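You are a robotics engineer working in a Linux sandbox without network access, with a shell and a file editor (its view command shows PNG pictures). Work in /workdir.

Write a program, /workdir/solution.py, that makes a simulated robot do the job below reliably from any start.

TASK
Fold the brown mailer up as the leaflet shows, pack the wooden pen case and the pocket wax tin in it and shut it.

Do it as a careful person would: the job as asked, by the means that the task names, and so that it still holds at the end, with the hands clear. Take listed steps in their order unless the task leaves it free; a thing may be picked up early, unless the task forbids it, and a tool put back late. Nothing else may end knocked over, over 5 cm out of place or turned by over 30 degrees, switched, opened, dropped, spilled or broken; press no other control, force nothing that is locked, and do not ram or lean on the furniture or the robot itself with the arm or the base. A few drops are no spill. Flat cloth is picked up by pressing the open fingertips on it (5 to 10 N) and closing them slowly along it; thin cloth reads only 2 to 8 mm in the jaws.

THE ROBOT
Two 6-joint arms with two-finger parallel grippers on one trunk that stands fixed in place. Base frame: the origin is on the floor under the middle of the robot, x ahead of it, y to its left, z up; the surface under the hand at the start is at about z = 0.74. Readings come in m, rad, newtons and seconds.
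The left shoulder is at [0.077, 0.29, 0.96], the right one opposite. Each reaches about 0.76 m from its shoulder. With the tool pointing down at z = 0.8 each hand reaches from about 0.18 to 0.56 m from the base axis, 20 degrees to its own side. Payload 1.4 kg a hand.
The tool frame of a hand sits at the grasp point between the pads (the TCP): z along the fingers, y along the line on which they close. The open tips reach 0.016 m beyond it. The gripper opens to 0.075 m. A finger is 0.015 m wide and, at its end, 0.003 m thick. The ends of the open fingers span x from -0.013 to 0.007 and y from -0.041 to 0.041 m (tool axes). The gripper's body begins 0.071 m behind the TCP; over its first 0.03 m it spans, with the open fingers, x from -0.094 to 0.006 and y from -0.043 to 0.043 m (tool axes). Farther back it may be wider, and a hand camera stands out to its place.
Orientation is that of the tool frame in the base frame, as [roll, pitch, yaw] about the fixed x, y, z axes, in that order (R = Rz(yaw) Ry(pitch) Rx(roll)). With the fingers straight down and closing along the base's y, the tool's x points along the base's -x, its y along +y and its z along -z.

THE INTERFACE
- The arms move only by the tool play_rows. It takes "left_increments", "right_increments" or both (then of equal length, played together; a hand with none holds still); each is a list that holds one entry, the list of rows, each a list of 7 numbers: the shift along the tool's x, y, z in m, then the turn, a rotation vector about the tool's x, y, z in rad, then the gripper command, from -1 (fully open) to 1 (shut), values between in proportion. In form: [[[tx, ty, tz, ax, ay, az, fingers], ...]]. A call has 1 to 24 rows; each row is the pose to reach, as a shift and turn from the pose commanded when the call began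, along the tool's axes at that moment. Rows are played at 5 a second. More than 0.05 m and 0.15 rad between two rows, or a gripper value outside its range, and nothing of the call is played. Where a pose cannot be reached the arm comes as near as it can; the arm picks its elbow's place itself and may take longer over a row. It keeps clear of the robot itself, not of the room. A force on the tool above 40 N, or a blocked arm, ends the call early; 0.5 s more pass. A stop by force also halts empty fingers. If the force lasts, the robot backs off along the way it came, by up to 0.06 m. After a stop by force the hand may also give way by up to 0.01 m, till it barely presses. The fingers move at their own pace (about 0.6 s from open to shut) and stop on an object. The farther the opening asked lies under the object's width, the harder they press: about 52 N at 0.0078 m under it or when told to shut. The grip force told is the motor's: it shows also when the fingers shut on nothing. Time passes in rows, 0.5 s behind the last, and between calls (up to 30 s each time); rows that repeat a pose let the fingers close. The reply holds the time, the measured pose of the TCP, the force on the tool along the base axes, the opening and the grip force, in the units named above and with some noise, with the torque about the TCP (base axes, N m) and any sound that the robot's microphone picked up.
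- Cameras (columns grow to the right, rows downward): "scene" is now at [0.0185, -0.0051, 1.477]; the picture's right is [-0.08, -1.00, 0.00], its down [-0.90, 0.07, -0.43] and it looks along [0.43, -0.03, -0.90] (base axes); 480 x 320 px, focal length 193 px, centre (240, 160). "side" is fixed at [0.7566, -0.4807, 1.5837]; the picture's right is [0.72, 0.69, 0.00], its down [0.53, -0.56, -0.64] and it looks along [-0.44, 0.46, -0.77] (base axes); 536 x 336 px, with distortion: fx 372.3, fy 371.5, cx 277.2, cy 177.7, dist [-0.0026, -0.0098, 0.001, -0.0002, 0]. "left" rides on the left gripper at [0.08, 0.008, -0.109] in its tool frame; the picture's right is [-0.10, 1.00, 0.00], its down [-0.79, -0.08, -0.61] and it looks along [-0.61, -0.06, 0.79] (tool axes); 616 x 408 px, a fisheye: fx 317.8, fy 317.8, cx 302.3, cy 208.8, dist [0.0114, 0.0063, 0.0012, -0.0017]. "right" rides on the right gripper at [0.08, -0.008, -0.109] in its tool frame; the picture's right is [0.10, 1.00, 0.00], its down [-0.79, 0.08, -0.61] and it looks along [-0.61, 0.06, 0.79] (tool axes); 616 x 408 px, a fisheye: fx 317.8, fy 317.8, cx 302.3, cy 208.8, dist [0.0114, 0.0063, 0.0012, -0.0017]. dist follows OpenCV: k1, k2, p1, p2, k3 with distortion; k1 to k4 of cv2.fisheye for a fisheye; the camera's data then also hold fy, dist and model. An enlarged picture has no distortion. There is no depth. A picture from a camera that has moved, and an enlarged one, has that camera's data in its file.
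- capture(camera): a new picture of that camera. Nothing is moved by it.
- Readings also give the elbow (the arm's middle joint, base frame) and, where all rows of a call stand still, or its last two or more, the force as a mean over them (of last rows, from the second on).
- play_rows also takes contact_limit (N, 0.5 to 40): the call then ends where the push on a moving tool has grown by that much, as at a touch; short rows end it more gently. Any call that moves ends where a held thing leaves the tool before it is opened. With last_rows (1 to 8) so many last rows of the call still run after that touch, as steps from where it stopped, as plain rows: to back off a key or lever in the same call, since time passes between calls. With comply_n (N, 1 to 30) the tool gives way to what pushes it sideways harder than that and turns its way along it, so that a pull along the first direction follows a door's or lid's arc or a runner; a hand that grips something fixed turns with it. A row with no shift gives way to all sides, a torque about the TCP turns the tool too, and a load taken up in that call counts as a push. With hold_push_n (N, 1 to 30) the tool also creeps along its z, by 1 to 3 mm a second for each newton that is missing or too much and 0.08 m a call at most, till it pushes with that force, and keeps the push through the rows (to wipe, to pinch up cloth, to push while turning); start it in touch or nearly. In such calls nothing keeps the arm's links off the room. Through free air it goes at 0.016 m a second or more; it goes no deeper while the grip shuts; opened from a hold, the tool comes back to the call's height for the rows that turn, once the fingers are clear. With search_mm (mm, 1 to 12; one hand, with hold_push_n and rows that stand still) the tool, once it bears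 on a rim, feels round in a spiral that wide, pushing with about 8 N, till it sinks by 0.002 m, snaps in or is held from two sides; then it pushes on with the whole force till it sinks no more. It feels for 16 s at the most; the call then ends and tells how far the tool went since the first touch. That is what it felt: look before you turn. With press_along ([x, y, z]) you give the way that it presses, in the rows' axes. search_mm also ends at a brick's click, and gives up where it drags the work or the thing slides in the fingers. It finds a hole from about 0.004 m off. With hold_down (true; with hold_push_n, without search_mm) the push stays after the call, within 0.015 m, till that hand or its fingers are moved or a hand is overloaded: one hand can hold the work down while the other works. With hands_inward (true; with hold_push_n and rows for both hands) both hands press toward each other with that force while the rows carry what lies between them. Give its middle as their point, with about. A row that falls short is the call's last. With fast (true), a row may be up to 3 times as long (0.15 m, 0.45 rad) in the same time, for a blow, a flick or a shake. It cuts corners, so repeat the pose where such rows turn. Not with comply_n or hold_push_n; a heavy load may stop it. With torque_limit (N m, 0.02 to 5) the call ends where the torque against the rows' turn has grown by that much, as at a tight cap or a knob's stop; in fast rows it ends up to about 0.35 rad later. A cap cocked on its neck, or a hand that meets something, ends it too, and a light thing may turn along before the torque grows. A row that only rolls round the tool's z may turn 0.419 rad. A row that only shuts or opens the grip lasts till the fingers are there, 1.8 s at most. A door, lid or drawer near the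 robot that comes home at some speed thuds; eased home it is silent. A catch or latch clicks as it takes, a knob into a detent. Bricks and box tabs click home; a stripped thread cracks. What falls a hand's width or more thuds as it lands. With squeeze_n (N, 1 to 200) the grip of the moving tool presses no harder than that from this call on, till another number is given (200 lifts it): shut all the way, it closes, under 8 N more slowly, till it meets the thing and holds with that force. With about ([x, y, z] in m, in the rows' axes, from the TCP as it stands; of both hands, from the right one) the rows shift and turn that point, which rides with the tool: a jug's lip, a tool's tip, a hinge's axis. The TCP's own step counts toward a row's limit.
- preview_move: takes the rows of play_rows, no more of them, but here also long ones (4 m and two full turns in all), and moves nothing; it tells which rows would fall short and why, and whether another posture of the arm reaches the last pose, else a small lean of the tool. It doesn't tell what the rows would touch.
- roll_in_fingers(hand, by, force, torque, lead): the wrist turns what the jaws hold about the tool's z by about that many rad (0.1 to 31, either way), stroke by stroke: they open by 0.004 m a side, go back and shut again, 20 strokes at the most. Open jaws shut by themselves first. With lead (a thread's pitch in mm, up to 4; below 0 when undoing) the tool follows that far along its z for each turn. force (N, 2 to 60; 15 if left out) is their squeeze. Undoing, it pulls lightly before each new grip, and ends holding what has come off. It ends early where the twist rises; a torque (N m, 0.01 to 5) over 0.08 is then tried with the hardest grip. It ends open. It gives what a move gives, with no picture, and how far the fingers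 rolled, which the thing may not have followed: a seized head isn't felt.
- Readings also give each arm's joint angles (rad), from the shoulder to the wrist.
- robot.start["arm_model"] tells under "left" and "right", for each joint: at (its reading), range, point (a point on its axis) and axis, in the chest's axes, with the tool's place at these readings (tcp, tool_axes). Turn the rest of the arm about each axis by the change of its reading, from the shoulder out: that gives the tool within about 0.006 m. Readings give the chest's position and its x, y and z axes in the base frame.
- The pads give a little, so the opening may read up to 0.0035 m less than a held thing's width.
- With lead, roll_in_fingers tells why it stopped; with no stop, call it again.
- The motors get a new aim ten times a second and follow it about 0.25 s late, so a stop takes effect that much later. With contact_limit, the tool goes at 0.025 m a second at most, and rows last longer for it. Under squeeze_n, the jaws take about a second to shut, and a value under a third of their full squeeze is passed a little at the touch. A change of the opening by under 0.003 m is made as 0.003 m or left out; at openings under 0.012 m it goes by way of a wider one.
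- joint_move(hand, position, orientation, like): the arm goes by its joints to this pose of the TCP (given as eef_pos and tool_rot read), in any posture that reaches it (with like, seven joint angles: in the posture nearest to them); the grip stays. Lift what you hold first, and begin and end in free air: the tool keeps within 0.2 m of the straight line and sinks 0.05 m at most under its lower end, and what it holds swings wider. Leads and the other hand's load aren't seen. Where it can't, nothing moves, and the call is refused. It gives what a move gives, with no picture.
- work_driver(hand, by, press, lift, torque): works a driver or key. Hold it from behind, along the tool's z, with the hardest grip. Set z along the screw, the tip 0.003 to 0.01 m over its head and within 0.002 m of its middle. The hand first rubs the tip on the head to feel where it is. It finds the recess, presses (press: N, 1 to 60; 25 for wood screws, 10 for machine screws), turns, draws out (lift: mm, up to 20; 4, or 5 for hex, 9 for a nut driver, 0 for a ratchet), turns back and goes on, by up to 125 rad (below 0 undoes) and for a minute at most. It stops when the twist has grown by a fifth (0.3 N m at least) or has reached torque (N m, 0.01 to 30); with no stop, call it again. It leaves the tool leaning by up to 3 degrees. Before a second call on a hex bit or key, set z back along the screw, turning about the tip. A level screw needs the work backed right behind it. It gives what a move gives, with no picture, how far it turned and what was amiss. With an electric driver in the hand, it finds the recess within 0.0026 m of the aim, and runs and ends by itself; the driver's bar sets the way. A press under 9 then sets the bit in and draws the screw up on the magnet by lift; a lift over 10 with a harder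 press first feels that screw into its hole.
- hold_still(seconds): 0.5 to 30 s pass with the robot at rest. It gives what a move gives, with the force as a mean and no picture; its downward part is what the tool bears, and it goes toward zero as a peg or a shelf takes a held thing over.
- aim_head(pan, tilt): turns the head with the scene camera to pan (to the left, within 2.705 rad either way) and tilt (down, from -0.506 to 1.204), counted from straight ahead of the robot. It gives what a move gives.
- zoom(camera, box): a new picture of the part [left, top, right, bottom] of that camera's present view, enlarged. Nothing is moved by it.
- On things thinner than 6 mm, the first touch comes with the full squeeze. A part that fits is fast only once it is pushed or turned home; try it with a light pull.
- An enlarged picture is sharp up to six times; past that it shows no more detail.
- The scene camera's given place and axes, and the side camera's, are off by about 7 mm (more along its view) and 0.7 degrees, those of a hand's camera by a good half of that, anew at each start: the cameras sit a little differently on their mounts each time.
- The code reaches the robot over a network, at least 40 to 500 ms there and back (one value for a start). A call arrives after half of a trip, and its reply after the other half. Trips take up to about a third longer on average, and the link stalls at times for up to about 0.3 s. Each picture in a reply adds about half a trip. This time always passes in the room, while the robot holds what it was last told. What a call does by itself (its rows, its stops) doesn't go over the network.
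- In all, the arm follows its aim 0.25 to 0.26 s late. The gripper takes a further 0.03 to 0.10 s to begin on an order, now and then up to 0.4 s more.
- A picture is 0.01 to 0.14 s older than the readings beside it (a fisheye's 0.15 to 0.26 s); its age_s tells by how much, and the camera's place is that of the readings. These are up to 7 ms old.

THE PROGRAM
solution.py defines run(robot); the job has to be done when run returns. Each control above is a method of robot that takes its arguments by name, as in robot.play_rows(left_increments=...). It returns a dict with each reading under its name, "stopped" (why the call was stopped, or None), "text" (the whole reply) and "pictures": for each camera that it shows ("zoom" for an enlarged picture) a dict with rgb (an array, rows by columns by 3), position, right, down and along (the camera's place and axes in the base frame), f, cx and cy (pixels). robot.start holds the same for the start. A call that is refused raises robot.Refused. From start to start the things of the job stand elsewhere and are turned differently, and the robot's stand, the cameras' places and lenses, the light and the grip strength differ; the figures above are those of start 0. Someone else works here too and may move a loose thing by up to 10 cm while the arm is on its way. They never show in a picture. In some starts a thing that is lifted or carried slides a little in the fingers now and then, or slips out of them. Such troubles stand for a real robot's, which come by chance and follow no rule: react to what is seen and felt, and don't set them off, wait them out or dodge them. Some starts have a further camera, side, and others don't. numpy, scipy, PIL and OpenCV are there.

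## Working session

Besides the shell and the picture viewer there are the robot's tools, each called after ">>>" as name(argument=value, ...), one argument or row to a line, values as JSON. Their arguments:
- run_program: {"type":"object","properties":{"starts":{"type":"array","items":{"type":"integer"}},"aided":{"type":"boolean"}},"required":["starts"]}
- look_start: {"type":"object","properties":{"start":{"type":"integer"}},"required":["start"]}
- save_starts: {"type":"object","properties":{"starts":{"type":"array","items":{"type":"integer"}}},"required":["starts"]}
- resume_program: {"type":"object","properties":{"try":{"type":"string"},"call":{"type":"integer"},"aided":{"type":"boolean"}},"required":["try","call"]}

Start 0 reads:
time: 0.0
left_eef_pos: [0.3071, 0.1245, 0.9757]
left_tool_rot: [-3.128, -0.005, 3.127]
left_wrist_force: [-0.1, -0.4, 0.5]
left_moment: [-0.04, 0.0, 0.0]
left_width: 0.075
left_grip_force: 0.1
left_joint angles: [0.536, 0.258, 0.0, 1.552, 1.328, 1.555, 0.524]
left_elbow: [0.1351, 0.2551, 1.2151]
right_eef_pos: [0.3064, -0.126, 0.9853]
right_tool_rot: [3.129, -0.005, -3.126]
right_wrist_force: [-0.9, -0.1, -0.1]
right_moment: [0.02, 0.01, 0.04]
right_width: 0.075
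right_grip_force: 0.0
right_joint angles: [0.536, 0.255, 0.0, 1.518, 1.367, 1.557, 0.52]
right_elbow: [0.1339, -0.2559, 1.216]
chest position: [-0.0003, 0.0001, 0.9598]
chest axes: [[1.0, -0.0002, 0.0], [0.0002, 1.0, 0.0], [0.0, 0.0, 1.0]]
head pan, tilt: [-0.08, 1.127]
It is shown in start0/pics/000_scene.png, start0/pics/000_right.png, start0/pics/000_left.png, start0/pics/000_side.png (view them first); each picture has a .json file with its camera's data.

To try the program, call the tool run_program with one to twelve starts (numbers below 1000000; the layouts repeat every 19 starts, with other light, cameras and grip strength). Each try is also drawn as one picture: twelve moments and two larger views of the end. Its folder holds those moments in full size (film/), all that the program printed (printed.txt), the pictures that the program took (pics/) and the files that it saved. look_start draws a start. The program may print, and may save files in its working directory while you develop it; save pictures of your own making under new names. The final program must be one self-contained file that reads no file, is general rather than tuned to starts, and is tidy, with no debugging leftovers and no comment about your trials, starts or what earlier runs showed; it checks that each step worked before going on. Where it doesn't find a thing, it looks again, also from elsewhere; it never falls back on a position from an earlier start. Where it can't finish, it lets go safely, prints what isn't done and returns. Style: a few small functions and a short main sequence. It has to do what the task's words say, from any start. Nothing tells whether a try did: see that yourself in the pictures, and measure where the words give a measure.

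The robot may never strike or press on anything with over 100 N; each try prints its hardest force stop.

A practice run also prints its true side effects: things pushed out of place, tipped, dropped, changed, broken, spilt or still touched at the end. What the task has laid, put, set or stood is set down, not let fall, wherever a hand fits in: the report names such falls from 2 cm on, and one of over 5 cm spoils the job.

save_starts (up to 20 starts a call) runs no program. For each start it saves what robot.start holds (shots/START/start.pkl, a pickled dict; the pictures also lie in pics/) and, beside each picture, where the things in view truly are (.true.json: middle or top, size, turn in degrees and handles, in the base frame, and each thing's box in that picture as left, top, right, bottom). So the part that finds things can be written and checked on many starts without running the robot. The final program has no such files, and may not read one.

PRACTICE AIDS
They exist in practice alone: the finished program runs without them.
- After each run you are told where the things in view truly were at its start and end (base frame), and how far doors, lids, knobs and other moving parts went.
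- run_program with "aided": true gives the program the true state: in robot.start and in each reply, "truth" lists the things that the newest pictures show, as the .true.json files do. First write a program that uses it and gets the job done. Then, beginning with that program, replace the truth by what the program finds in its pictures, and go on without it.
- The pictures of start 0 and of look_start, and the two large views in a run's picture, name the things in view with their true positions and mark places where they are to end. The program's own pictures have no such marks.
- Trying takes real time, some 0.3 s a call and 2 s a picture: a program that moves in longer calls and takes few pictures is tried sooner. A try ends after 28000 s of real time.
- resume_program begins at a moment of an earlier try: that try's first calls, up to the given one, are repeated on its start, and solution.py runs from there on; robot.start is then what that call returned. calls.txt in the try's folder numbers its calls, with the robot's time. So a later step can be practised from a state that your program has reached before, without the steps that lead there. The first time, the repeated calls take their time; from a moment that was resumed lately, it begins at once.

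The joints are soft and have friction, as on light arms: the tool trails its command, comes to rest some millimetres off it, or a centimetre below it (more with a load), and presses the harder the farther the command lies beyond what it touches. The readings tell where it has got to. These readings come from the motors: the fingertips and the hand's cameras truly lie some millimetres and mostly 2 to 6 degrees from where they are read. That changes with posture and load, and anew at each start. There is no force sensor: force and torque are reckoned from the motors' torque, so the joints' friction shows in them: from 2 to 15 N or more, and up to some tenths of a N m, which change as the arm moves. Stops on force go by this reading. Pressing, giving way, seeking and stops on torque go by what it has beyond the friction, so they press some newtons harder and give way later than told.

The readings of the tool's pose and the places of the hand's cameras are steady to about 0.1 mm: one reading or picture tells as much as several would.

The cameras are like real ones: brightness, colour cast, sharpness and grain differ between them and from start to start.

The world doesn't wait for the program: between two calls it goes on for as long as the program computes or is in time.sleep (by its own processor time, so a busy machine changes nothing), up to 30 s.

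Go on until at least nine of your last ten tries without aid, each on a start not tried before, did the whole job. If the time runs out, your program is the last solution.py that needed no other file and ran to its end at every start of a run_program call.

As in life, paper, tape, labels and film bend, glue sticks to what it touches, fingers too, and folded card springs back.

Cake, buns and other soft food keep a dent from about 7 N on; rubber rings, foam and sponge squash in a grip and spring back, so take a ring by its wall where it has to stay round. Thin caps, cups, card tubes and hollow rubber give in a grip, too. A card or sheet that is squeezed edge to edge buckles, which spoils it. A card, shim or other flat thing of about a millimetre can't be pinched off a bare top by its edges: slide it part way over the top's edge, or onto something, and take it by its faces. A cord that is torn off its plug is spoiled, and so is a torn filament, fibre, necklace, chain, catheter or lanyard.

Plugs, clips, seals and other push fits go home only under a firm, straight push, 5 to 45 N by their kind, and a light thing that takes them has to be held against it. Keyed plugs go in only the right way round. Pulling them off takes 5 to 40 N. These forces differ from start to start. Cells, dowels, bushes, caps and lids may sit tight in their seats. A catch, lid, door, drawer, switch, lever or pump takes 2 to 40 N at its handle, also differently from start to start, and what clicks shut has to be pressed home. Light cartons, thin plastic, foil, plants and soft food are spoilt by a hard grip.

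```bash
cd /workdir; ls -laR . | head -50; cat start0/pics/*.json; nproc; free -g; python3 -c "import cv2, scipy, numpy; print(cv2.__version__, scipy.__version__, numpy.__version__)"
```

```text
.:
total 16
drwxr-xr-x  4 agent agent 4096 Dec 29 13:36 .
drwxr-xr-x 22 root  root  4096 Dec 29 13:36 ..
drwxr-xr-x  2 agent agent 4096 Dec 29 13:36 pics
drwxr-xr-x  3 agent agent 4096 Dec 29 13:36 start0

./pics:
total 8
drwxr-xr-x 2 agent agent 4096 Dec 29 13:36 .
drwxr-xr-x 4 agent agent 4096 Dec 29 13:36 ..

./start0:
total 12
drwxr-xr-x 3 agent agent 4096 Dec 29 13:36 .
drwxr-xr-x 4 agent agent 4096 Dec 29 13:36 ..
drwxr-xr-x 2 agent agent 4096 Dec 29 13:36 pics

./start0/pics:
total 1244
drwxr-xr-x 2 agent agent   4096 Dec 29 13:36 .
drwxr-xr-x 3 agent agent   4096 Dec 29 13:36 ..
-rw-r--r-- 1 agent agent    275 Jan  1  1970 000_left.json
-rw-r--r-- 1 agent agent 327134 Jan  1  1970 000_left.png
-rw-r--r-- 1 agent agent    275 Jan  1  1970 000_right.json
-rw-r--r-- 1 agent agent 338752 Jan  1  1970 000_right.png
-rw-r--r-- 1 agent agent    198 Jan  1  1970 000_scene.json
-rw-r--r-- 1 agent agent 278790 Jan  1  1970 000_scene.png
-rw-r--r-- 1 agent agent    277 Jan  1  1970 000_side.json
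-rw-r--r-- 1 agent agent 297991 Jan  1  1970 000_side.png
{"position": [0.2272, 0.1358, 1.0855], "right": [0.1104, 0.9937, -0.0158], "down": [0.7895, -0.078, 0.6088], "along": [0.6038, -0.0797, -0.7932], "f": 317.8, "cx": 302.3, "cy": 208.8, "fy": 317.8, "dist": [0.0114, 0.0063, 0.0012, -0.0017], "model": "fisheye", "age_s": 0.176}{"position": [0.2261, -0.1362, 1.0944], "right": [-0.1142, 0.9934, 0.0128], "down": [0.7894, 0.0828, 0.6084], "along": [0.6033, 0.0795, -0.7936], "f": 317.8, "cx": 302.3, "cy": 208.8, "fy": 317.8, "dist": [0.0114, 0.0063, 0.0012, -0.0017], "model": "fisheye", "age_s": 0.193}{"position": [0.0185, -0.0051, 1.477], "right": [-0.0797, -0.9968, 0.0], "down": [-0.9006, 0.072, -0.4286], "along": [0.4272, -0.0341, -0.9035], "f": 193.4, "cx": 240.0, "cy": 160.0, "age_s": 0.118}{"position": [0.7566, -0.4807, 1.5837], "right": [0.7221, 0.6917, 0.0], "down": [0.5332, -0.5566, -0.6371], "along": [-0.4407, 0.4601, -0.7708], "f": 372.3, "cx": 277.2, "cy": 177.7, "fy": 371.5, "dist": [-0.0026, -0.0098, 0.001, -0.0002, 0], "model": "radial", "age_s": 0.121}2
               total        used        free      shared  buff/cache   available
Mem:               3           0           3           0           0           3
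Swap:              0           0           0
4.12.0 1.16.1 2.3.5
```

View /workdir/start0/pics/000_scene.png

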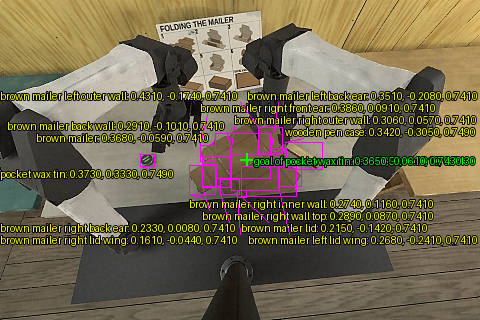

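View /workdir/start0/pics/000_right.png

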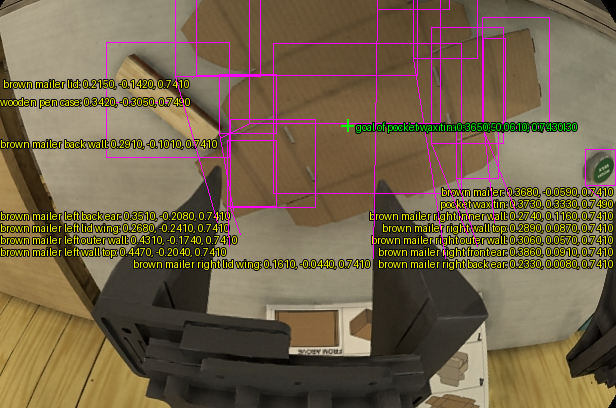

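View /workdir/start0/pics/000_left.png

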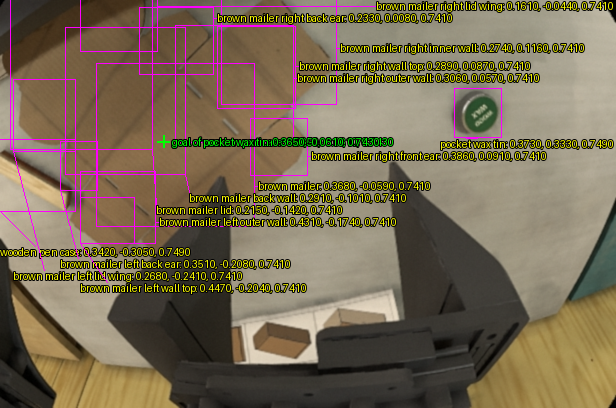

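View /workdir/start0/pics/000_side.png

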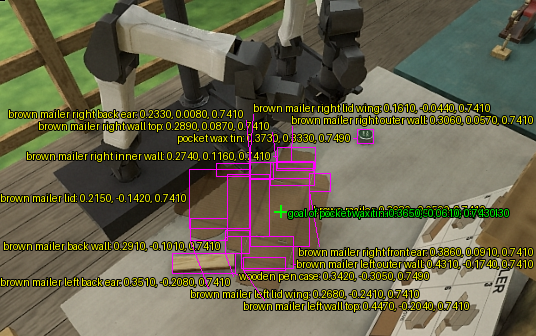

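>>> save_starts(
  starts=[0,1,2,3,4,5,6,7,8,9,10,11,12,13,14,15,16,17,18],
)

```text
shots/0: start.pkl, pics/000_scene.true.json, pics/000_right.true.json, pics/000_left.true.json, pics/000_side.true.json
shots/1: start.pkl, pics/000_scene.true.json, pics/000_right.true.json, pics/000_left.true.json, pics/000_side.true.json
shots/2: start.pkl, pics/000_scene.true.json, pics/000_right.true.json, pics/000_left.true.json, pics/000_side.true.json
shots/3: start.pkl, pics/000_scene.true.json, pics/000_right.true.json, pics/000_left.true.json, pics/000_side.true.json
shots/4: start.pkl, pics/000_scene.true.json, pics/000_right.true.json, pics/000_left.true.json, pics/000_side.true.json
shots/5: start.pkl, pics/000_scene.true.json, pics/000_right.true.json, pics/000_left.true.json, pics/000_side.true.json
shots/6: start.pkl, pics/000_scene.true.json, pics/000_right.true.json, pics/000_left.true.json, pics/000_side.true.json
shots/7: start.pkl, pics/000_scene.true.json, pics/000_right.true.json, pics/000_left.true.json, pics/000_side.true.json
shots/8: start.pkl, pics/000_scene.true.json, pics/000_right.true.json, pics/000_left.true.json, pics/000_side.true.json
shots/9: start.pkl, pics/000_scene.true.json, pics/000_right.true.json, pics/000_left.true.json, pics/000_side.true.json
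shots/10: start.pkl, pics/000_scene.true.json, pics/000_right.true.json, pics/000_left.true.json, pics/000_side.true.json
shots/11: start.pkl, pics/000_scene.true.json, pics/000_right.true.json, pics/000_left.true.json, pics/000_side.true.json
shots/12: start.pkl, pics/000_scene.true.json, pics/000_right.true.json, pics/000_left.true.json, pics/000_side.true.json
shots/13: start.pkl, pics/000_scene.true.json, pics/000_right.true.json, pics/000_left.true.json, pics/000_side.true.json
shots/14: start.pkl, pics/000_scene.true.json, pics/000_right.true.json, pics/000_left.true.json, pics/000_side.true.json
shots/15: start.pkl, pics/000_scene.true.json, pics/000_right.true.json, pics/000_left.true.json, pics/000_side.true.json
shots/16: start.pkl, pics/000_scene.true.json, pics/000_right.true.json, pics/000_left.true.json, pics/000_side.true.json
shots/17: start.pkl, pics/000_scene.true.json, pics/000_right.true.json, pics/000_left.true.json, pics/000_side.true.json
shots/18: start.pkl, pics/000_scene.true.json, pics/000_right.true.json, pics/000_left.true.json, pics/000_side.true.json
```

```bash
cd /workdir; ls shots/0 shots/0/pics; cat shots/0/pics/000_scene.true.json; python3 -c "
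import pickle
d=pickle.load(open('shots/0/start.pkl','rb'))
for k,v in d.items():
    if k=='pictures':
        for c,p in v.items(): print(c,{a:(b.shape if a=='rgb' else b) for a,b in p.items()})
    else: print(k,':',v)
"
```

```text
shots/0:
pics
start.pkl

shots/0/pics:
000_left.json
000_left.png
000_left.true.json
000_right.json
000_right.png
000_right.true.json
000_scene.json
000_scene.png
000_scene.true.json
000_side.json
000_side.png
000_side.true.json
{"time_s": 0.0, "things": [{"name": "brown mailer", "centre": [0.368, -0.059, 0.741], "size": [0.201, 0.115, 0.003], "yaw": 118.0, "tilt": 0, "foot_top_z": [0.74, 0.743], "box": [215, 133, 270, 178]}, {"name": "wooden pen case", "centre": [0.342, -0.305, 0.749], "size": [0.15, 0.036, 0.018], "yaw": 48.0, "tilt": 0, "foot_top_z": [0.74, 0.758], "box": [285, 142, 322, 169]}, {"name": "brown mailer inside", "top": [0.365, -0.061, 0.743], "size": [0.157, 0.088], "yaw": 118.0}, {"name": "pocket wax tin", "centre": [0.373, 0.333, 0.749], "size": [0.051, 0.051, 0.018], "yaw": -54.0, "tilt": 0, "foot_top_z": [0.74, 0.758], "box": [140, 154, 154, 166]}, {"name": "brown mailer right inner wall", "centre": [0.274, 0.116, 0.741], "handles": [[0.263, 0.136, 0.741]], "moves": "turns", "axis": [0.88, 0.48, 0.0], "pivot": [0.288, 0.09, 0.741], "now": 0.0, "shut_open": [90.0, 0.0], "box": [189, 165, 215, 194]}, {"name": "brown mailer right wall top", "centre": [0.289, 0.087, 0.741], "moves": "turns", "axis": [0.88, 0.48, 0.0], "pivot": [0.291, 0.084, 0.741], "now": 0.0, "shut_open": [90.0, 0.0], "box": [202, 164, 216, 186]}, {"name": "brown mailer back wall", "centre": [0.291, -0.101, 0.741], "moves": "turns", "axis": [-0.48, 0.88, 0.0], "pivot": [0.318, -0.086, 0.741], "now": -0.0, "shut_open": [90.0, 0.0], "box": [231, 154, 279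, 190]}, {"name": "brown mailer right outer wall", "centre": [0.306, 0.057, 0.741], "moves": "turns", "axis": [0.88, 0.48, 0.0], "pivot": [0.32, 0.03, 0.741], "now": -0.0, "shut_open": [90.0, 0.0], "box": [202, 156, 230, 187]}, {"name": "brown mailer right front ear", "centre": [0.386, 0.091, 0.741], "handles": [[0.373, 0.106, 0.741]], "moves": "turns", "axis": [0.88, 0.48, 0.0], "pivot": [0.4, 0.069, 0.741], "now": -0.0, "shut_open": [90.0, 0.0], "box": [200, 145, 215, 161]}, {"name": "brown mailer left back ear", "centre": [0.351, -0.208, 0.741], "handles": [[0.364, -0.224, 0.741]], "moves": "turns", "axis": [-0.88, -0.48, 0.0], "pivot": [0.337, -0.187, 0.741], "now": 0.0, "shut_open": [90.0, 0.0], "box": [271, 148, 286, 164]}, {"name": "brown mailer lid", "centre": [0.215, -0.142, 0.741], "moves": "turns", "axis": [-0.48, 0.88, 0.0], "pivot": [0.264, -0.115, 0.741], "now": -0.0, "shut_open": [90.0, 0.0], "box": [241, 166, 296, 196]}, {"name": "brown mailer left lid wing", "centre": [0.268, -0.241, 0.741], "handles": [[0.268, -0.265, 0.741]], "moves": "turns", "axis": [-0.88, -0.48, 0.0], "pivot": [0.259, -0.22, 0.741], "now": 0.0, "shut_open": [90.0, 0.0], "box": [278, 165, 301, 186]}, {"name": "brown mailer right back ear", "centre": [0.233, 0.008, 0.741], "handles": [[0.227, 0.028, 0.741]], "moves": "turns", "axis": [0.88, 0.48, 0.0], "pivot": [0.244, -0.015, 0.741], "now": 0.0, "shut_open": [90.0, 0.0], "box": [220, 179, 239, 194]}, {"name": "brown mailer left outer wall", "centre": [0.431, -0.174, 0.741], "moves": "turns", "axis": [-0.88, -0.48, 0.0], "pivot": [0.416, -0.147, 0.741], "now": -0.0, "shut_open": [90.0, 0.0], "box": [258, 127, 282, 153]}, {"name": "brown mailer left wall top", "centre": [0.447, -0.204, 0.741], "moves": "turns", "axis": [-0.88, -0.48,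 0.0], "pivot": [0.445, -0.201, 0.741], "now": 0.0, "shut_open": [90.0, 0.0]}, {"name": "brown mailer right lid wing", "centre": [0.161, -0.044, 0.741], "handles": [[0.14, -0.03, 0.741]], "moves": "turns", "axis": [0.88, 0.48, 0.0], "pivot": [0.174, -0.062, 0.741], "now": 0.0, "shut_open": [90.0, 0.0], "box": [237, 190, 246, 197]}]}stopped : None
text : time: 0.0
left_eef_pos: [0.3071, 0.1245, 0.9757]
left_tool_rot: [-3.128, -0.005, 3.127]
left_wrist_force: [-0.1, -0.4, 0.5]
left_moment: [-0.04, 0.0, 0.0]
left_width: 0.075
left_grip_force: 0.1
left_joint angles: [0.536, 0.258, 0.0, 1.552, 1.328, 1.555, 0.524]
left_elbow: [0.1351, 0.2551, 1.2151]
right_eef_pos: [0.3064, -0.126, 0.9853]
right_tool_rot: [3.129, -0.005, -3.126]
right_wrist_force: [-0.9, -0.1, -0.1]
right_moment: [0.02, 0.01, 0.04]
right_width: 0.075
right_grip_force: 0.0
right_joint angles: [0.536, 0.255, 0.0, 1.518, 1.367, 1.557, 0.52]
right_elbow: [0.1339, -0.2559, 1.216]
chest position: [-0.0003, 0.0001, 0.9598]
chest axes: [[1.0, -0.0002, 0.0], [0.0002, 1.0, 0.0], [0.0, 0.0, 1.0]]
head pan, tilt: [-0.08, 1.127]
time : 0.0
left_eef_pos : [0.3071, 0.1245, 0.9757]
left_tool_rot : [-3.128, -0.005, 3.127]
left_wrist_force : [-0.1, -0.4, 0.5]
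left_moment : [-0.04, 0.0, 0.0]
left_width : 0.075
left_grip_force : 0.1
left_joint angles : [0.536, 0.258, 0.0, 1.552, 1.328, 1.555, 0.524]
left_elbow : [0.1351, 0.2551, 1.2151]
right_eef_pos : [0.3064, -0.126, 0.9853]
right_tool_rot : [3.129, -0.005, -3.126]
right_wrist_force : [-0.9, -0.1, -0.1]
right_moment : [0.02, 0.01, 0.04]
right_width : 0.075
right_grip_force : 0.0
right_joint angles : [0.536, 0.255, 0.0, 1.518, 1.367, 1.557, 0.52]
right_elbow : [0.1339, -0.2559, 1.216]
chest position : [-0.0003, 0.0001, 0.9598]
chest axes : [[1.0, -0.0002, 0.0], [0.0002, 1.0, 0.0], [0.0, 0.0, 1.0]]
head pan, tilt : [-0.08, 1.127]
scene {'position': array([ 0.0185, -0.0051,  1.477 ]), 'right': array([-0.0797, -0.9968,  0.    ]), 'down': array([-0.9006,  0.072 , -0.4286]), 'along': array([ 0.4272, -0.0341, -0.9035]), 'f': 193.4, 'cx': 240.0, 'cy': 160.0, 'age_s': 0.118, 'rgb': (320, 480, 3)}
right {'position': array([ 0.2261, -0.1362,  1.0944]), 'right': array([-0.1142,  0.9934,  0.0128]), 'down': array([0.7894, 0.0828, 0.6084]), 'along': array([ 0.6033,  0.0795, -0.7936]), 'f': 317.8, 'cx': 302.3, 'cy': 208.8, 'fy': 317.8, 'dist': array([ 0.0114,  0.0063,  0.0012, -0.0017]), 'model': 'fisheye', 'age_s': 0.193, 'rgb': (408, 616, 3)}
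left {'position': array([0.2272, 0.1358, 1.0855]), 'right': array([ 0.1104,  0.9937, -0.0158]), 'down': array([ 0.7895, -0.078 ,  0.6088]), 'along': array([ 0.6038, -0.0797, -0.7932]), 'f': 317.8, 'cx': 302.3, 'cy': 208.8, 'fy': 317.8, 'dist': array([ 0.0114,  0.0063,  0.0012, -0.0017]), 'model': 'fisheye', 'age_s': 0.176, 'rgb': (408, 616, 3)}
side {'position': array([ 0.7566, -0.4807,  1.5837]), 'right': array([0.7221, 0.6917, 0.    ]), 'down': array([ 0.5332, -0.5566, -0.6371]), 'along': array([-0.4407,  0.4601, -0.7708]), 'f': 372.3, 'cx': 277.2, 'cy': 177.7, 'fy': 371.5, 'dist': array([-0.0026, -0.0098,  0.001 , -0.0002,  0.    ]), 'model': 'radial', 'age_s': 0.121, 'rgb': (336, 536, 3)}
arm_model : {'left': {'at': [0.53651, 0.25796, 0.0, 1.55142, 1.32872, 1.55579, 0.52325], 'range': [[-2.58309, 3.01942], [-1.53589, 2.05949], [0.0, 0.0], [0.03491, 3.05433], [-1.53589, 1.53589], [0.03491, 3.10669], [-2.05949, 2.05949]], 'point': [[0.06, 0.3, -0.0409], [0.0772, 0.2898, 0.0], [0.0772, 0.2898, 0.0], [0.1351, 0.2553, 0.2553], [0.3518, 0.1264, 0.2557], [0.386, 0.1061, 0.1818], [0.3519, 0.1258, 0.1464]], 'axis': [[0.0, 0.0, -1.0], [0.5112, 0.8595, 0.0], [0.0, 0.0, 0.0], [0.5112, 0.8595, 0.0], [0.5112, 0.8595, 0.0], [0.8595, -0.5112, 0.0034], [0.0047, 0.0147, 0.9999]], 'slides': [False, False, False, False, False, False, False], 'tcp': [0.3073, 0.1244, 0.0156], 'tool_axes': [[-0.9999, 0.0134, 0.0045], [0.0133, 0.9998, -0.0147], [-0.0047, -0.0147, -0.9999]]}, 'right': {'at': [0.53582, 0.25429, 0.0, 1.51809, 1.36712, 1.55701, 0.51958], 'range': [[-2.58309, 3.01942], [-1.53589, 2.05949], [0.0, 0.0], [0.03491, 3.05433], [-1.53589, 1.53589], [0.03491, 3.10669], [-2.05949, 2.05949]], 'point': [[0.06, -0.3, -0.0409], [0.0772, -0.2898, 0.0], [0.0772, -0.2898, 0.0], [0.1343, -0.2559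, 0.2555], [0.351, -0.1272, 0.2652], [0.3851, -0.1069, 0.1913], [0.351, -0.1267, 0.1559]], 'axis': [[0.0, 0.0, 1.0], [-0.5105, 0.8599, 0.0], [0.0, 0.0, 0.0], [-0.5105, 0.8599, 0.0], [-0.5105, 0.8599, 0.0], [-0.8599, -0.5105, -0.002], [-0.0053, 0.0128, -0.9999]], 'slides': [False, False, False, False, False, False, False], 'tcp': [0.3063, -0.1257, 0.0252], 'tool_axes': [[-0.9999, -0.0163, 0.0051], [-0.0163, 0.9998, 0.0129], [-0.0053, 0.0128, -0.9999]]}}
```

```bash
cd /workdir; mkdir -p my; python3 -c "
from PIL import Image
ims=[Image.open(f'shots/{i}/pics/000_scene.png') for i in range(19)]
W=480;H=320
for k in range(0,19,10):
    m=Image.new('RGB',(W*4,H*3))
    for j,im in enumerate(ims[k:k+10]):
        m.paste(im,((j%4)*W,(j//4)*H))
    m.save(f'my/scene_{k}.png')
im=Image.open('shots/0/pics/000_scene.png').resize((1440,960),Image.LANCZOS); im.save('my/s0.png')
"
python3 - <<'E'
import json,glob
for i in range(19):
    T={}
    for f in glob.glob(f'/workdir/shots/{i}/pics/*.true.json'):
        for t in json.load(open(f))['things']: T[t['name']]=t
    print(i,[(n,t.get('centre',t.get('top')),t['size'],t.get('yaw')) for n,t in T.items() if 'size' in t])
E
```

```text
0 [('brown mailer', [0.368, -0.059, 0.741], [0.201, 0.115, 0.003], 118.0), ('wooden pen case', [0.342, -0.305, 0.749], [0.15, 0.036, 0.018], 48.0), ('brown mailer inside', [0.365, -0.061, 0.743], [0.157, 0.088], 118.0), ('pocket wax tin', [0.373, 0.333, 0.749], [0.051, 0.051, 0.018], -54.0)]
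1 [('brown mailer', [0.46, -0.001, 0.741], [0.201, 0.115, 0.003], -90.0), ('wooden pen case', [0.541, -0.45, 0.749], [0.15, 0.036, 0.018], -139.0), ('brown mailer inside', [0.464, -0.001, 0.743], [0.157, 0.088], -90.0), ('pocket wax tin', [0.59, 0.239, 0.749], [0.051, 0.051, 0.018], 50.0)]
2 [('brown mailer', [0.32, -0.012, 0.741], [0.201, 0.115, 0.003], -112.0), ('wooden pen case', [0.464, -0.359, 0.749], [0.15, 0.036, 0.018], -121.0), ('brown mailer inside', [0.323, -0.013, 0.743], [0.157, 0.088], -112.0), ('pocket wax tin', [0.36, 0.274, 0.749], [0.051, 0.051, 0.018], -146.0)]
3 [('brown mailer', [0.28, 0.019, 0.741], [0.201, 0.115, 0.003], -116.0), ('wooden pen case', [0.442, -0.284, 0.749], [0.15, 0.036, 0.018], 14.0), ('brown mailer inside', [0.284, 0.017, 0.743], [0.157, 0.088], -116.0), ('pocket wax tin', [0.26, 0.337, 0.749], [0.051, 0.051, 0.018], -70.0)]
4 [('brown mailer', [0.319, -0.026, 0.741], [0.201, 0.115, 0.003], -118.0), ('wooden pen case', [0.489, -0.323, 0.749], [0.15, 0.036, 0.018], 89.0), ('brown mailer inside', [0.323, -0.028, 0.743], [0.157, 0.088], -118.0), ('pocket wax tin', [0.215, 0.151, 0.749], [0.051, 0.051, 0.018], 122.0)]
5 [('brown mailer', [0.304, 0.071, 0.741], [0.201, 0.115, 0.003], -81.0), ('wooden pen case', [0.396, -0.252, 0.749], [0.15, 0.036, 0.018], 43.0), ('brown mailer inside', [0.308, 0.071, 0.743], [0.157, 0.088], -81.0), ('pocket wax tin', [0.427, 0.306, 0.749], [0.051, 0.051, 0.018], -113.0)]
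6 [('brown mailer', [0.279, 0.038, 0.741], [0.201, 0.115, 0.003], -79.0), ('wooden pen case', [0.428, -0.215, 0.749], [0.15, 0.036, 0.018], 75.0), ('brown mailer inside', [0.283, 0.039, 0.743], [0.157, 0.088], -79.0), ('pocket wax tin', [0.4, 0.462, 0.749], [0.051, 0.051, 0.018], -120.0)]
7 [('brown mailer', [0.389, 0.054, 0.741], [0.201, 0.115, 0.003], -110.0), ('wooden pen case', [0.513, -0.333, 0.749], [0.15, 0.036, 0.018], 112.0), ('brown mailer inside', [0.393, 0.053, 0.743], [0.157, 0.088], -110.0), ('pocket wax tin', [0.412, 0.376, 0.749], [0.051, 0.051, 0.018], 33.0)]
8 [('brown mailer', [0.314, -0.037, 0.741], [0.201, 0.115, 0.003], -119.0), ('wooden pen case', [0.581, -0.398, 0.749], [0.15, 0.036, 0.018], -3.0), ('brown mailer inside', [0.318, -0.039, 0.743], [0.157, 0.088], -119.0), ('pocket wax tin', [0.303, 0.249, 0.749], [0.051, 0.051, 0.018], -26.0)]
9 [('brown mailer', [0.466, 0.034, 0.741], [0.201, 0.115, 0.003], -60.0), ('wooden pen case', [0.515, -0.293, 0.749], [0.15, 0.036, 0.018], 63.0), ('brown mailer inside', [0.47, 0.036, 0.743], [0.157, 0.088], -60.0), ('pocket wax tin', [0.484, 0.287, 0.749], [0.051, 0.051, 0.018], -41.0)]
10 [('brown mailer', [0.33, -0.075, 0.741], [0.201, 0.115, 0.003], -65.0), ('wooden pen case', [0.548, -0.292, 0.749], [0.15, 0.036, 0.018], 152.0), ('brown mailer inside', [0.334, -0.073, 0.743], [0.157, 0.088], -65.0), ('pocket wax tin', [0.385, 0.184, 0.749], [0.051, 0.051, 0.018], 154.0)]
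11 [('brown mailer', [0.319, -0.072, 0.741], [0.201, 0.115, 0.003], -118.0), ('wooden pen case', [0.482, -0.352, 0.749], [0.15, 0.036, 0.018], 95.0), ('brown mailer inside', [0.322, -0.074, 0.743], [0.157, 0.088], -118.0), ('pocket wax tin', [0.524, 0.225, 0.749], [0.051, 0.051, 0.018], -117.0)]
12 [('brown mailer', [0.409, -0.02, 0.741], [0.201, 0.115, 0.003], -69.0), ('wooden pen case', [0.356, -0.307, 0.749], [0.15, 0.036, 0.018], -23.0), ('brown mailer inside', [0.413, -0.019, 0.743], [0.157, 0.088], -69.0), ('pocket wax tin', [0.475, 0.335, 0.749], [0.051, 0.051, 0.018], 130.0)]
13 [('brown mailer', [0.351, -0.037, 0.741], [0.201, 0.115, 0.003], -113.0), ('wooden pen case', [0.497, -0.336, 0.749], [0.15, 0.036, 0.018], -144.0), ('brown mailer inside', [0.355, -0.039, 0.743], [0.157, 0.088], -113.0), ('pocket wax tin', [0.355, 0.334, 0.749], [0.051, 0.051, 0.018], 133.0)]
14 [('brown mailer', [0.415, 0.169, 0.741], [0.201, 0.115, 0.003], -99.0), ('wooden pen case', [0.546, -0.199, 0.749], [0.15, 0.036, 0.018], 156.0), ('brown mailer inside', [0.419, 0.168, 0.743], [0.157, 0.088], -99.0), ('pocket wax tin', [0.476, 0.464, 0.749], [0.051, 0.051, 0.018], 130.0)]
15 [('brown mailer', [0.35, 0.056, 0.741], [0.201, 0.115, 0.003], -104.0), ('wooden pen case', [0.527, -0.205, 0.749], [0.15, 0.036, 0.018], 79.0), ('brown mailer inside', [0.353, 0.055, 0.743], [0.157, 0.088], -104.0), ('pocket wax tin', [0.469, 0.436, 0.749], [0.051, 0.051, 0.018], -19.0)]
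16 [('brown mailer', [0.491, -0.049, 0.741], [0.201, 0.115, 0.003], 88.0), ('wooden pen case', [0.369, -0.378, 0.749], [0.15, 0.036, 0.018], 63.0), ('brown mailer inside', [0.487, -0.049, 0.743], [0.157, 0.088], 88.0), ('pocket wax tin', [0.549, 0.339, 0.749], [0.051, 0.051, 0.018], 68.0)]
17 [('brown mailer', [0.389, 0.115, 0.741], [0.201, 0.115, 0.003], -136.0), ('wooden pen case', [0.376, -0.15, 0.749], [0.15, 0.036, 0.018], 111.0), ('brown mailer inside', [0.391, 0.113, 0.743], [0.157, 0.088], -136.0), ('pocket wax tin', [0.313, 0.411, 0.749], [0.051, 0.051, 0.018], 109.0)]
18 [('brown mailer', [0.333, 0.007, 0.741], [0.201, 0.115, 0.003], -122.0), ('wooden pen case', [0.516, -0.309, 0.749], [0.15, 0.036, 0.018], 93.0), ('brown mailer inside', [0.336, 0.005, 0.743], [0.157, 0.088], -122.0), ('pocket wax tin', [0.429, 0.295, 0.749], [0.051, 0.051, 0.018], -140.0)]
```

View /workdir/my/scene_0.png

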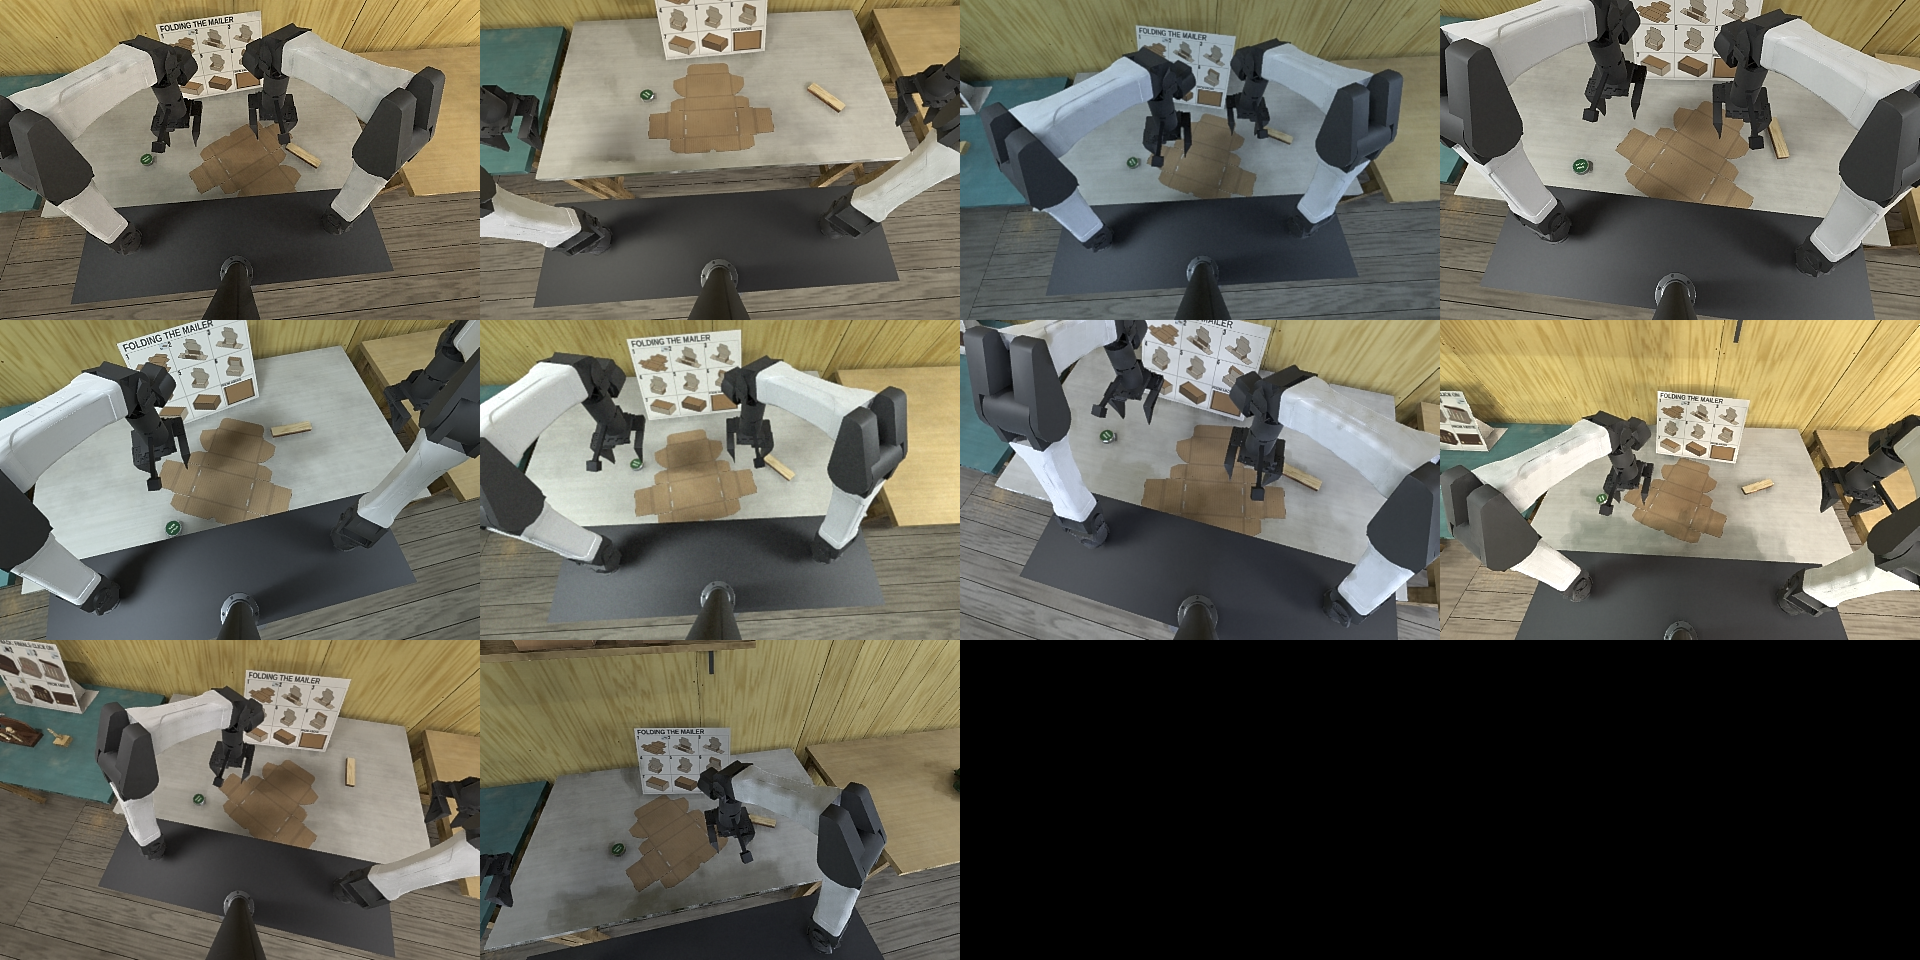

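View /workdir/my/scene_10.png

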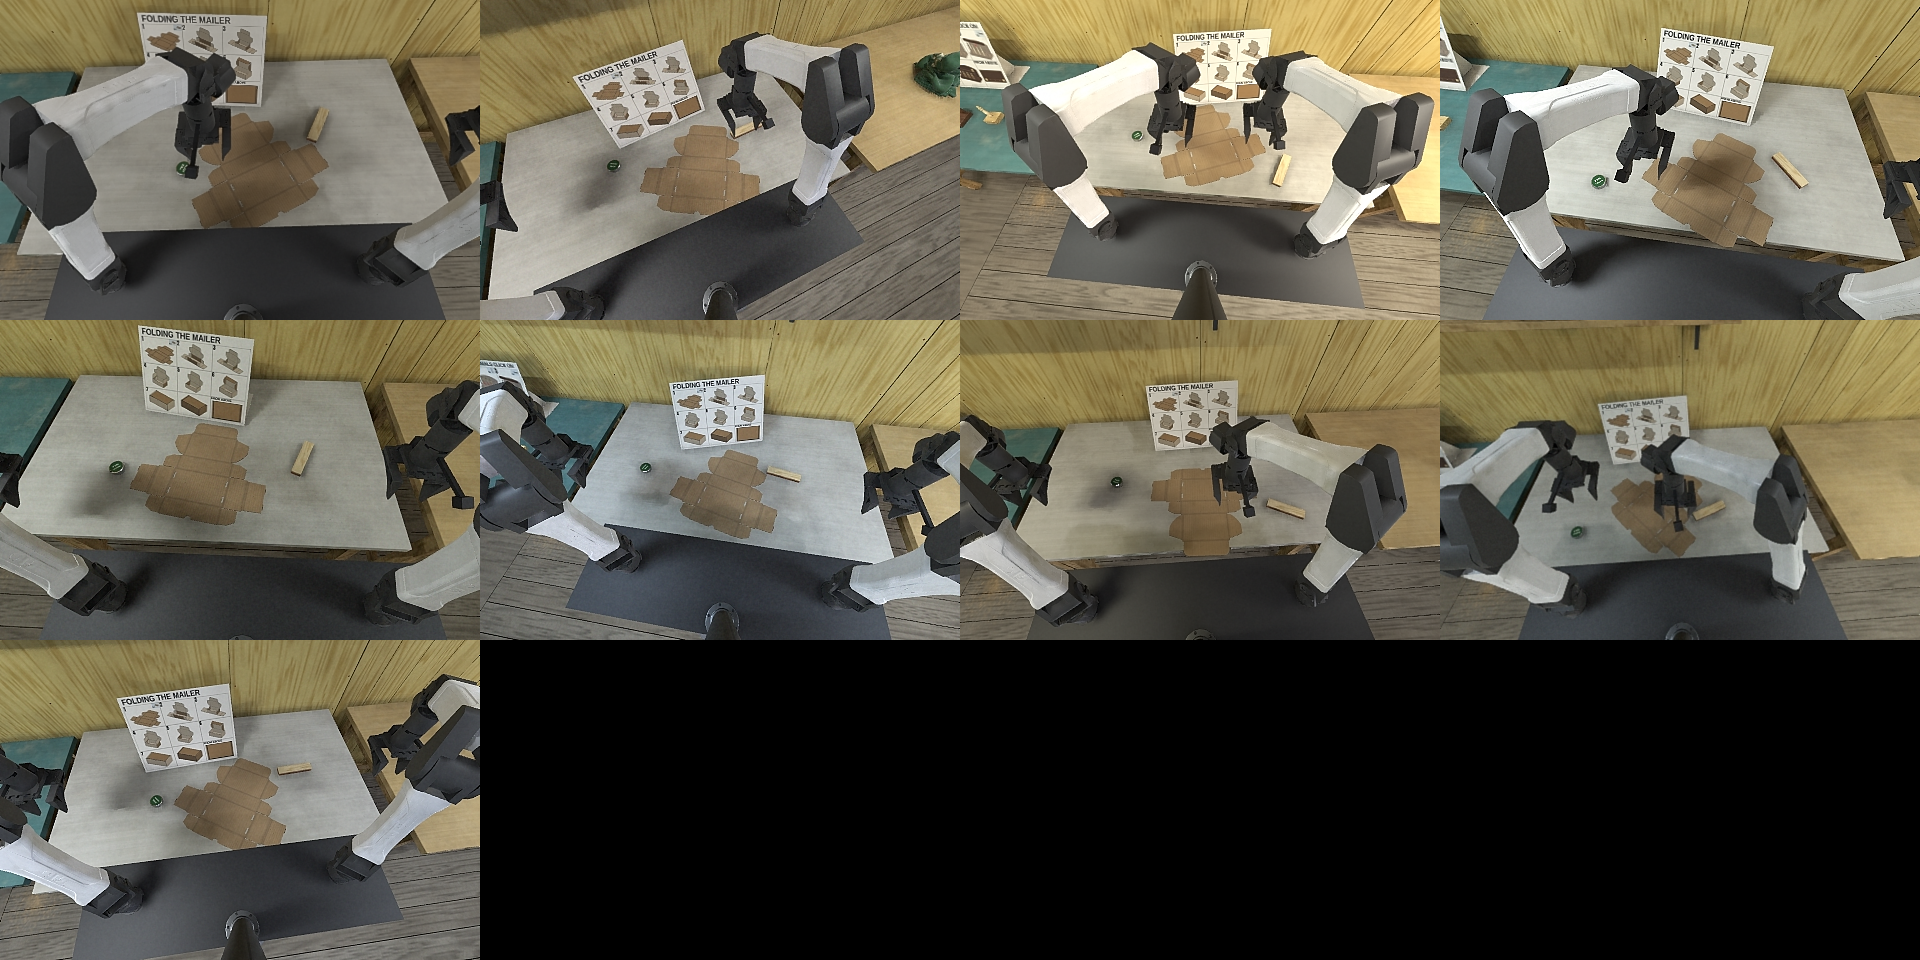

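```bash
cd /workdir; cat > solution.py <<'E'
import numpy as np
def run(robot):
    print(robot.start['text'])
    import json
    print(json.dumps(robot.start.get('truth'),indent=0)[:100])
    r=robot.zoom(camera='scene',box=[130,0,260,110])
    r=robot.zoom(camera='scene',box=[138,15,215,65])
    r=robot.zoom(camera='scene',box=[180,15,257,65])
    r=robot.zoom(camera='scene',box=[138,55,215,105])
    r=robot.zoom(camera='scene',box=[180,55,257,105])
    r=robot.zoom(camera='scene',box=[110,95,290,215])
    r=robot.zoom(camera='scene',box=[120,140,210,200])
    r=robot.zoom(camera='scene',box=[190,150,280,210])
    r=robot.zoom(camera='scene',box=[160,95,260,160])
    r=robot.capture(camera='scene')
    print(r['text'])
    print(json.dumps(r.get('truth')))
    print([m for m in dir(robot)])
E
```

```text
(no output)
```

>>> run_program(
  starts=[14],
  aided=true,
)

```text
start 14: the program ran to its end; ended at 3 s after 10 calls; force stops 0; side effects: none; picture: runs/002_start14/film.png
truly, at the start (base frame, m): brown mailer middle [0.415, 0.169, 0.741], turned -99.0 degrees; wooden pen case middle [0.546, -0.199, 0.749], turned 156.0 degrees; brown mailer inside top [0.419, 0.168, 0.743], turned -99.0 degrees; pocket wax tin middle [0.476, 0.464, 0.749], turned 130.0 degrees; brown mailer left inner wall middle [0.447, 0.365, 0.741], turned to 0.0 degrees (shut 90.0, open 0.0); brown mailer left front ear middle [0.349, 0.304, 0.741], turned to -0.0 degrees (shut 90.0, open 0.0); brown mailer left wall top middle [0.441, 0.332, 0.741], turned to 0.0 degrees (shut 90.0, open 0.0); brown mailer left outer wall middle [0.436, 0.298, 0.741], turned to -0.0 degrees (shut 90.0, open 0.0); brown mailer right inner wall middle [0.383, -0.028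, 0.741], turned to 0.0 degrees (shut 90.0, open 0.0); brown mailer right wall top middle [0.388, 0.005, 0.741], turned to 0.0 degrees (shut 90.0, open 0.0)
truly, at the end (base frame, m): brown mailer middle [0.415, 0.169, 0.741], turned -99.0 degrees; wooden pen case middle [0.546, -0.199, 0.749], turned 156.0 degrees; brown mailer inside top [0.419, 0.168, 0.743], turned -99.0 degrees; pocket wax tin middle [0.476, 0.464, 0.749], turned 130.0 degrees; brown mailer left inner wall middle [0.447, 0.365, 0.741], turned to 0.0 degrees (shut 90.0, open 0.0); brown mailer left front ear middle [0.349, 0.304, 0.741], turned to -0.0 degrees (shut 90.0, open 0.0); brown mailer left wall top middle [0.441, 0.332, 0.741], turned to 0.0 degrees (shut 90.0, open 0.0); brown mailer left outer wall middle [0.436, 0.298, 0.741], turned to -0.0 degrees (shut 90.0, open 0.0); brown mailer right inner wall middle [0.383, -0.028, 0.741], turned to 0.0 degrees (shut 90.0, open 0.0); brown mailer right wall top middle [0.388, 0.005, 0.741], turned to 0.0 degrees (shut 90.0, open 0.0)
truly, parts that move: brown mailer left inner wall turns from 90 (shut) to 0 (open) degrees: 0 at the start, 0 to 0 on the way, 0 at the end; brown mailer left front ear turns from 90 (shut) to 0 (open) degrees: -0 at the start, -0 to -0 on the way, -0 at the end; brown mailer left wall top turns from 90 (shut) to 0 (open) degrees: 0 at the start, 0 to 0 on the way, 0 at the end; brown mailer left outer wall turns from 90 (shut) to 0 (open) degrees: -0 at the start, -0 to -0 on the way, -0 at the end; brown mailer right inner wall turns from 90 (shut) to 0 (open) degrees: 0 at the start, 0 to 0 on the way, 0 at the end; brown mailer right wall top turns from 90 (shut) to 0 (open) degrees: 0 at the start,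 0 to 0 on the way, 0 at the end
21]
chest position: [0.0001, 0.0001, 0.96]
chest axes: [[1.0, -0.0002, 0.0], [0.0002, 1.0, 0.0], [0.0, 0.0, 1.0]]
head pan, tilt: [0.049, 1.04]
[
{
"name": "brown mailer",
"centre": [
0.415,
0.169,
0.741
],
"size": [
0.201,
0.115,
0.003
],
"yaw
taken
[{"name": "brown mailer", "centre": [0.415, 0.169, 0.741], "size": [0.201, 0.115, 0.003], "yaw": -99.0, "tilt": 0, "foot_top_z": [0.74, 0.743]}, {"name": "wooden pen case", "centre": [0.546, -0.199, 0.749], "size": [0.15, 0.036, 0.018], "yaw": 156.0, "tilt": 0, "foot_top_z": [0.74, 0.758]}, {"name": "brown mailer inside", "top": [0.419, 0.168, 0.743], "size": [0.157, 0.088], "yaw": -99.0}, {"name": "pocket wax tin", "centre": [0.476, 0.464, 0.749], "size": [0.051, 0.051, 0.018], "yaw": 130.0, "tilt": 0, "foot_top_z": [0.74, 0.758]}, {"name": "brown mailer left inner wall", "centre": [0.447, 0.365, 0.741], "handles": [[0.45, 0.387, 0.741]], "moves": "turns", "axis": [0.99, -0.16, 0.0], "pivot": [0.442, 0.335, 0.741], "now": 0.0, "shut_open": [90.0, 0.0]}, {"name": "brown mailer left front ear", "centre": [0.349, 0.304, 0.741], "handles": [[0.356, 0.323, 0.741]], "moves": "turns", "axis": [0.99, -0.16, 0.0], "pivot": [0.343, 0.279, 0.741], "now": -0.0, "shut_open": [90.0, 0.0]}, {"name": "brown mailer left wall top", "centre": [0.441, 0.332, 0.741], "moves": "turns", "axis": [0.99, -0.16, 0.0], "pivot": [0.441, 0.328, 0.741], "now": 0.0, "shut_open": [90.0, 0.0]}, {"name": "brown mailer left outer wall", "centre": [0.436, 0.298, 0.741], "moves": "turns", "axis": [0.99, -0.16, 0.0], "pivot": [0.431, 0.268, 0.741], "now": -0.0, "shut_open": [90.0, 0.0]}, {"name": "brown mailer right inner wall", "centre": [0.383, -0.028, 0.741], "handles": [[0.379, -0.05, 0.741]], "moves": "turns", "axis": [-0.99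, 0.16, 0.0], "pivot": [0.388, 0.002, 0.741], "now": 0.0, "shut_open": [90.0, 0.0]}, {"name": "brown mailer right wall top", "centre": [0.388, 0.005, 0.741], "moves": "turns", "axis": [-0.99, 0.16, 0.0], "pivot": [0.389, 0.009, 0.741], "now": 0.0, "shut_open": [90.0, 0.0]}]
['Refused', '__class__', '__delattr__', '__dict__', '__dir__', '__doc__', '__eq__', '__firstlineno__', '__format__', '__ge__', '__getattr__', '__getattribute__', '__getstate__', '__gt__', '__hash__', '__init__', '__init_subclass__', '__le__', '__lt__', '__module__', '__ne__', '__new__', '__reduce__', '__reduce_ex__', '__repr__', '__setattr__', '__sizeof__', '__static_attributes__', '__str__', '__subclasshook__', '__weakref__', '_answer', '_n', 'start']
```

```bash
cd /workdir; ls -R runs/002_start14; cat runs/002_start14/calls.txt; python3 -c "
from PIL import Image
import glob
for f in sorted(glob.glob('runs/002_start14/pics/*.png')): print(f, Image.open(f).size)
"; cat runs/002_start14/pics/001*.json
```

```text
runs/002_start14:
calls.txt
film
film.png
pics
printed.txt
solution.py

runs/002_start14/film:
00_0s.png
01_0s.png
02_0s.png
03_2s.png
04_2s.png
05_2s.png
06_2s.png
07_2s.png
08_2s.png
09_3s.png
10_3s.png
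11_3s.png

runs/002_start14/pics:
000_left.json
000_left.png
000_right.json
000_right.png
000_scene.json
000_scene.png
000_side.json
000_side.png
001_zoom.json
001_zoom.png
002_zoom.json
002_zoom.png
003_zoom.json
003_zoom.png
004_zoom.json
004_zoom.png
005_zoom.json
005_zoom.png
006_zoom.json
006_zoom.png
007_zoom.json
007_zoom.png
008_zoom.json
008_zoom.png
009_zoom.json
009_zoom.png
010_scene.json
010_scene.png
1 0.1 s zoom
2 0.4 s zoom
3 0.6 s zoom
4 0.9 s zoom
5 1.1 s zoom
6 1.4 s zoom
7 1.7 s zoom
8 1.9 s zoom
9 2.2 s zoom
10 2.5 s capture
runs/002_start14/pics/000_left.png (616, 408)
runs/002_start14/pics/000_right.png (616, 408)
runs/002_start14/pics/000_scene.png (480, 320)
runs/002_start14/pics/000_side.png (536, 336)
runs/002_start14/pics/001_zoom.png (480, 320)
runs/002_start14/pics/002_zoom.png (480, 320)
runs/002_start14/pics/003_zoom.png (480, 320)
runs/002_start14/pics/004_zoom.png (480, 320)
runs/002_start14/pics/005_zoom.png (480, 320)
runs/002_start14/pics/006_zoom.png (480, 320)
runs/002_start14/pics/007_zoom.png (480, 320)
runs/002_start14/pics/008_zoom.png (480, 320)
runs/002_start14/pics/009_zoom.png (480, 320)
runs/002_start14/pics/010_scene.png (480, 320)
{"position": [0.0251, 0.0035, 1.4829], "right": [0.0497, -0.9988, 0.0], "down": [-0.8618, -0.0429, -0.5054], "along": [0.5048, 0.0251, -0.8629], "f": 709.0, "cx": 370.9, "cy": 465.5, "age_s": 0.095}
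```

```bash
cd /workdir; cat > mont.py <<'E'
import sys,glob
from PIL import Image, ImageDraw
def mont(files,out,cols=3,scale=1.0,label=True):
    ims=[Image.open(f).convert('RGB') for f in files]
    ims=[im.resize((int(im.width*scale),int(im.height*scale)),Image.LANCZOS) for im in ims]
    W=max(i.width for i in ims);H=max(i.height for i in ims)
    rows=(len(ims)+cols-1)//cols
    m=Image.new('RGB',(W*cols,H*rows))
    for j,im in enumerate(ims):
        if label: ImageDraw.Draw(im).text((3,3),files[j].split('/')[-1],fill=(255,0,0))
        m.paste(im,((j%cols)*W,(j//cols)*H))
    m.save(out)
if __name__=='__main__':
    mont(sys.argv[4:],sys.argv[1],int(sys.argv[2]),float(sys.argv[3]))
E
python3 mont.py my/a.png 2 1.6 runs/002_start14/pics/00[2-5]_zoom.png; python3 mont.py my/b.png 2 1.6 runs/002_start14/pics/00[6-9]_zoom.png
```

```text
(no output)
```

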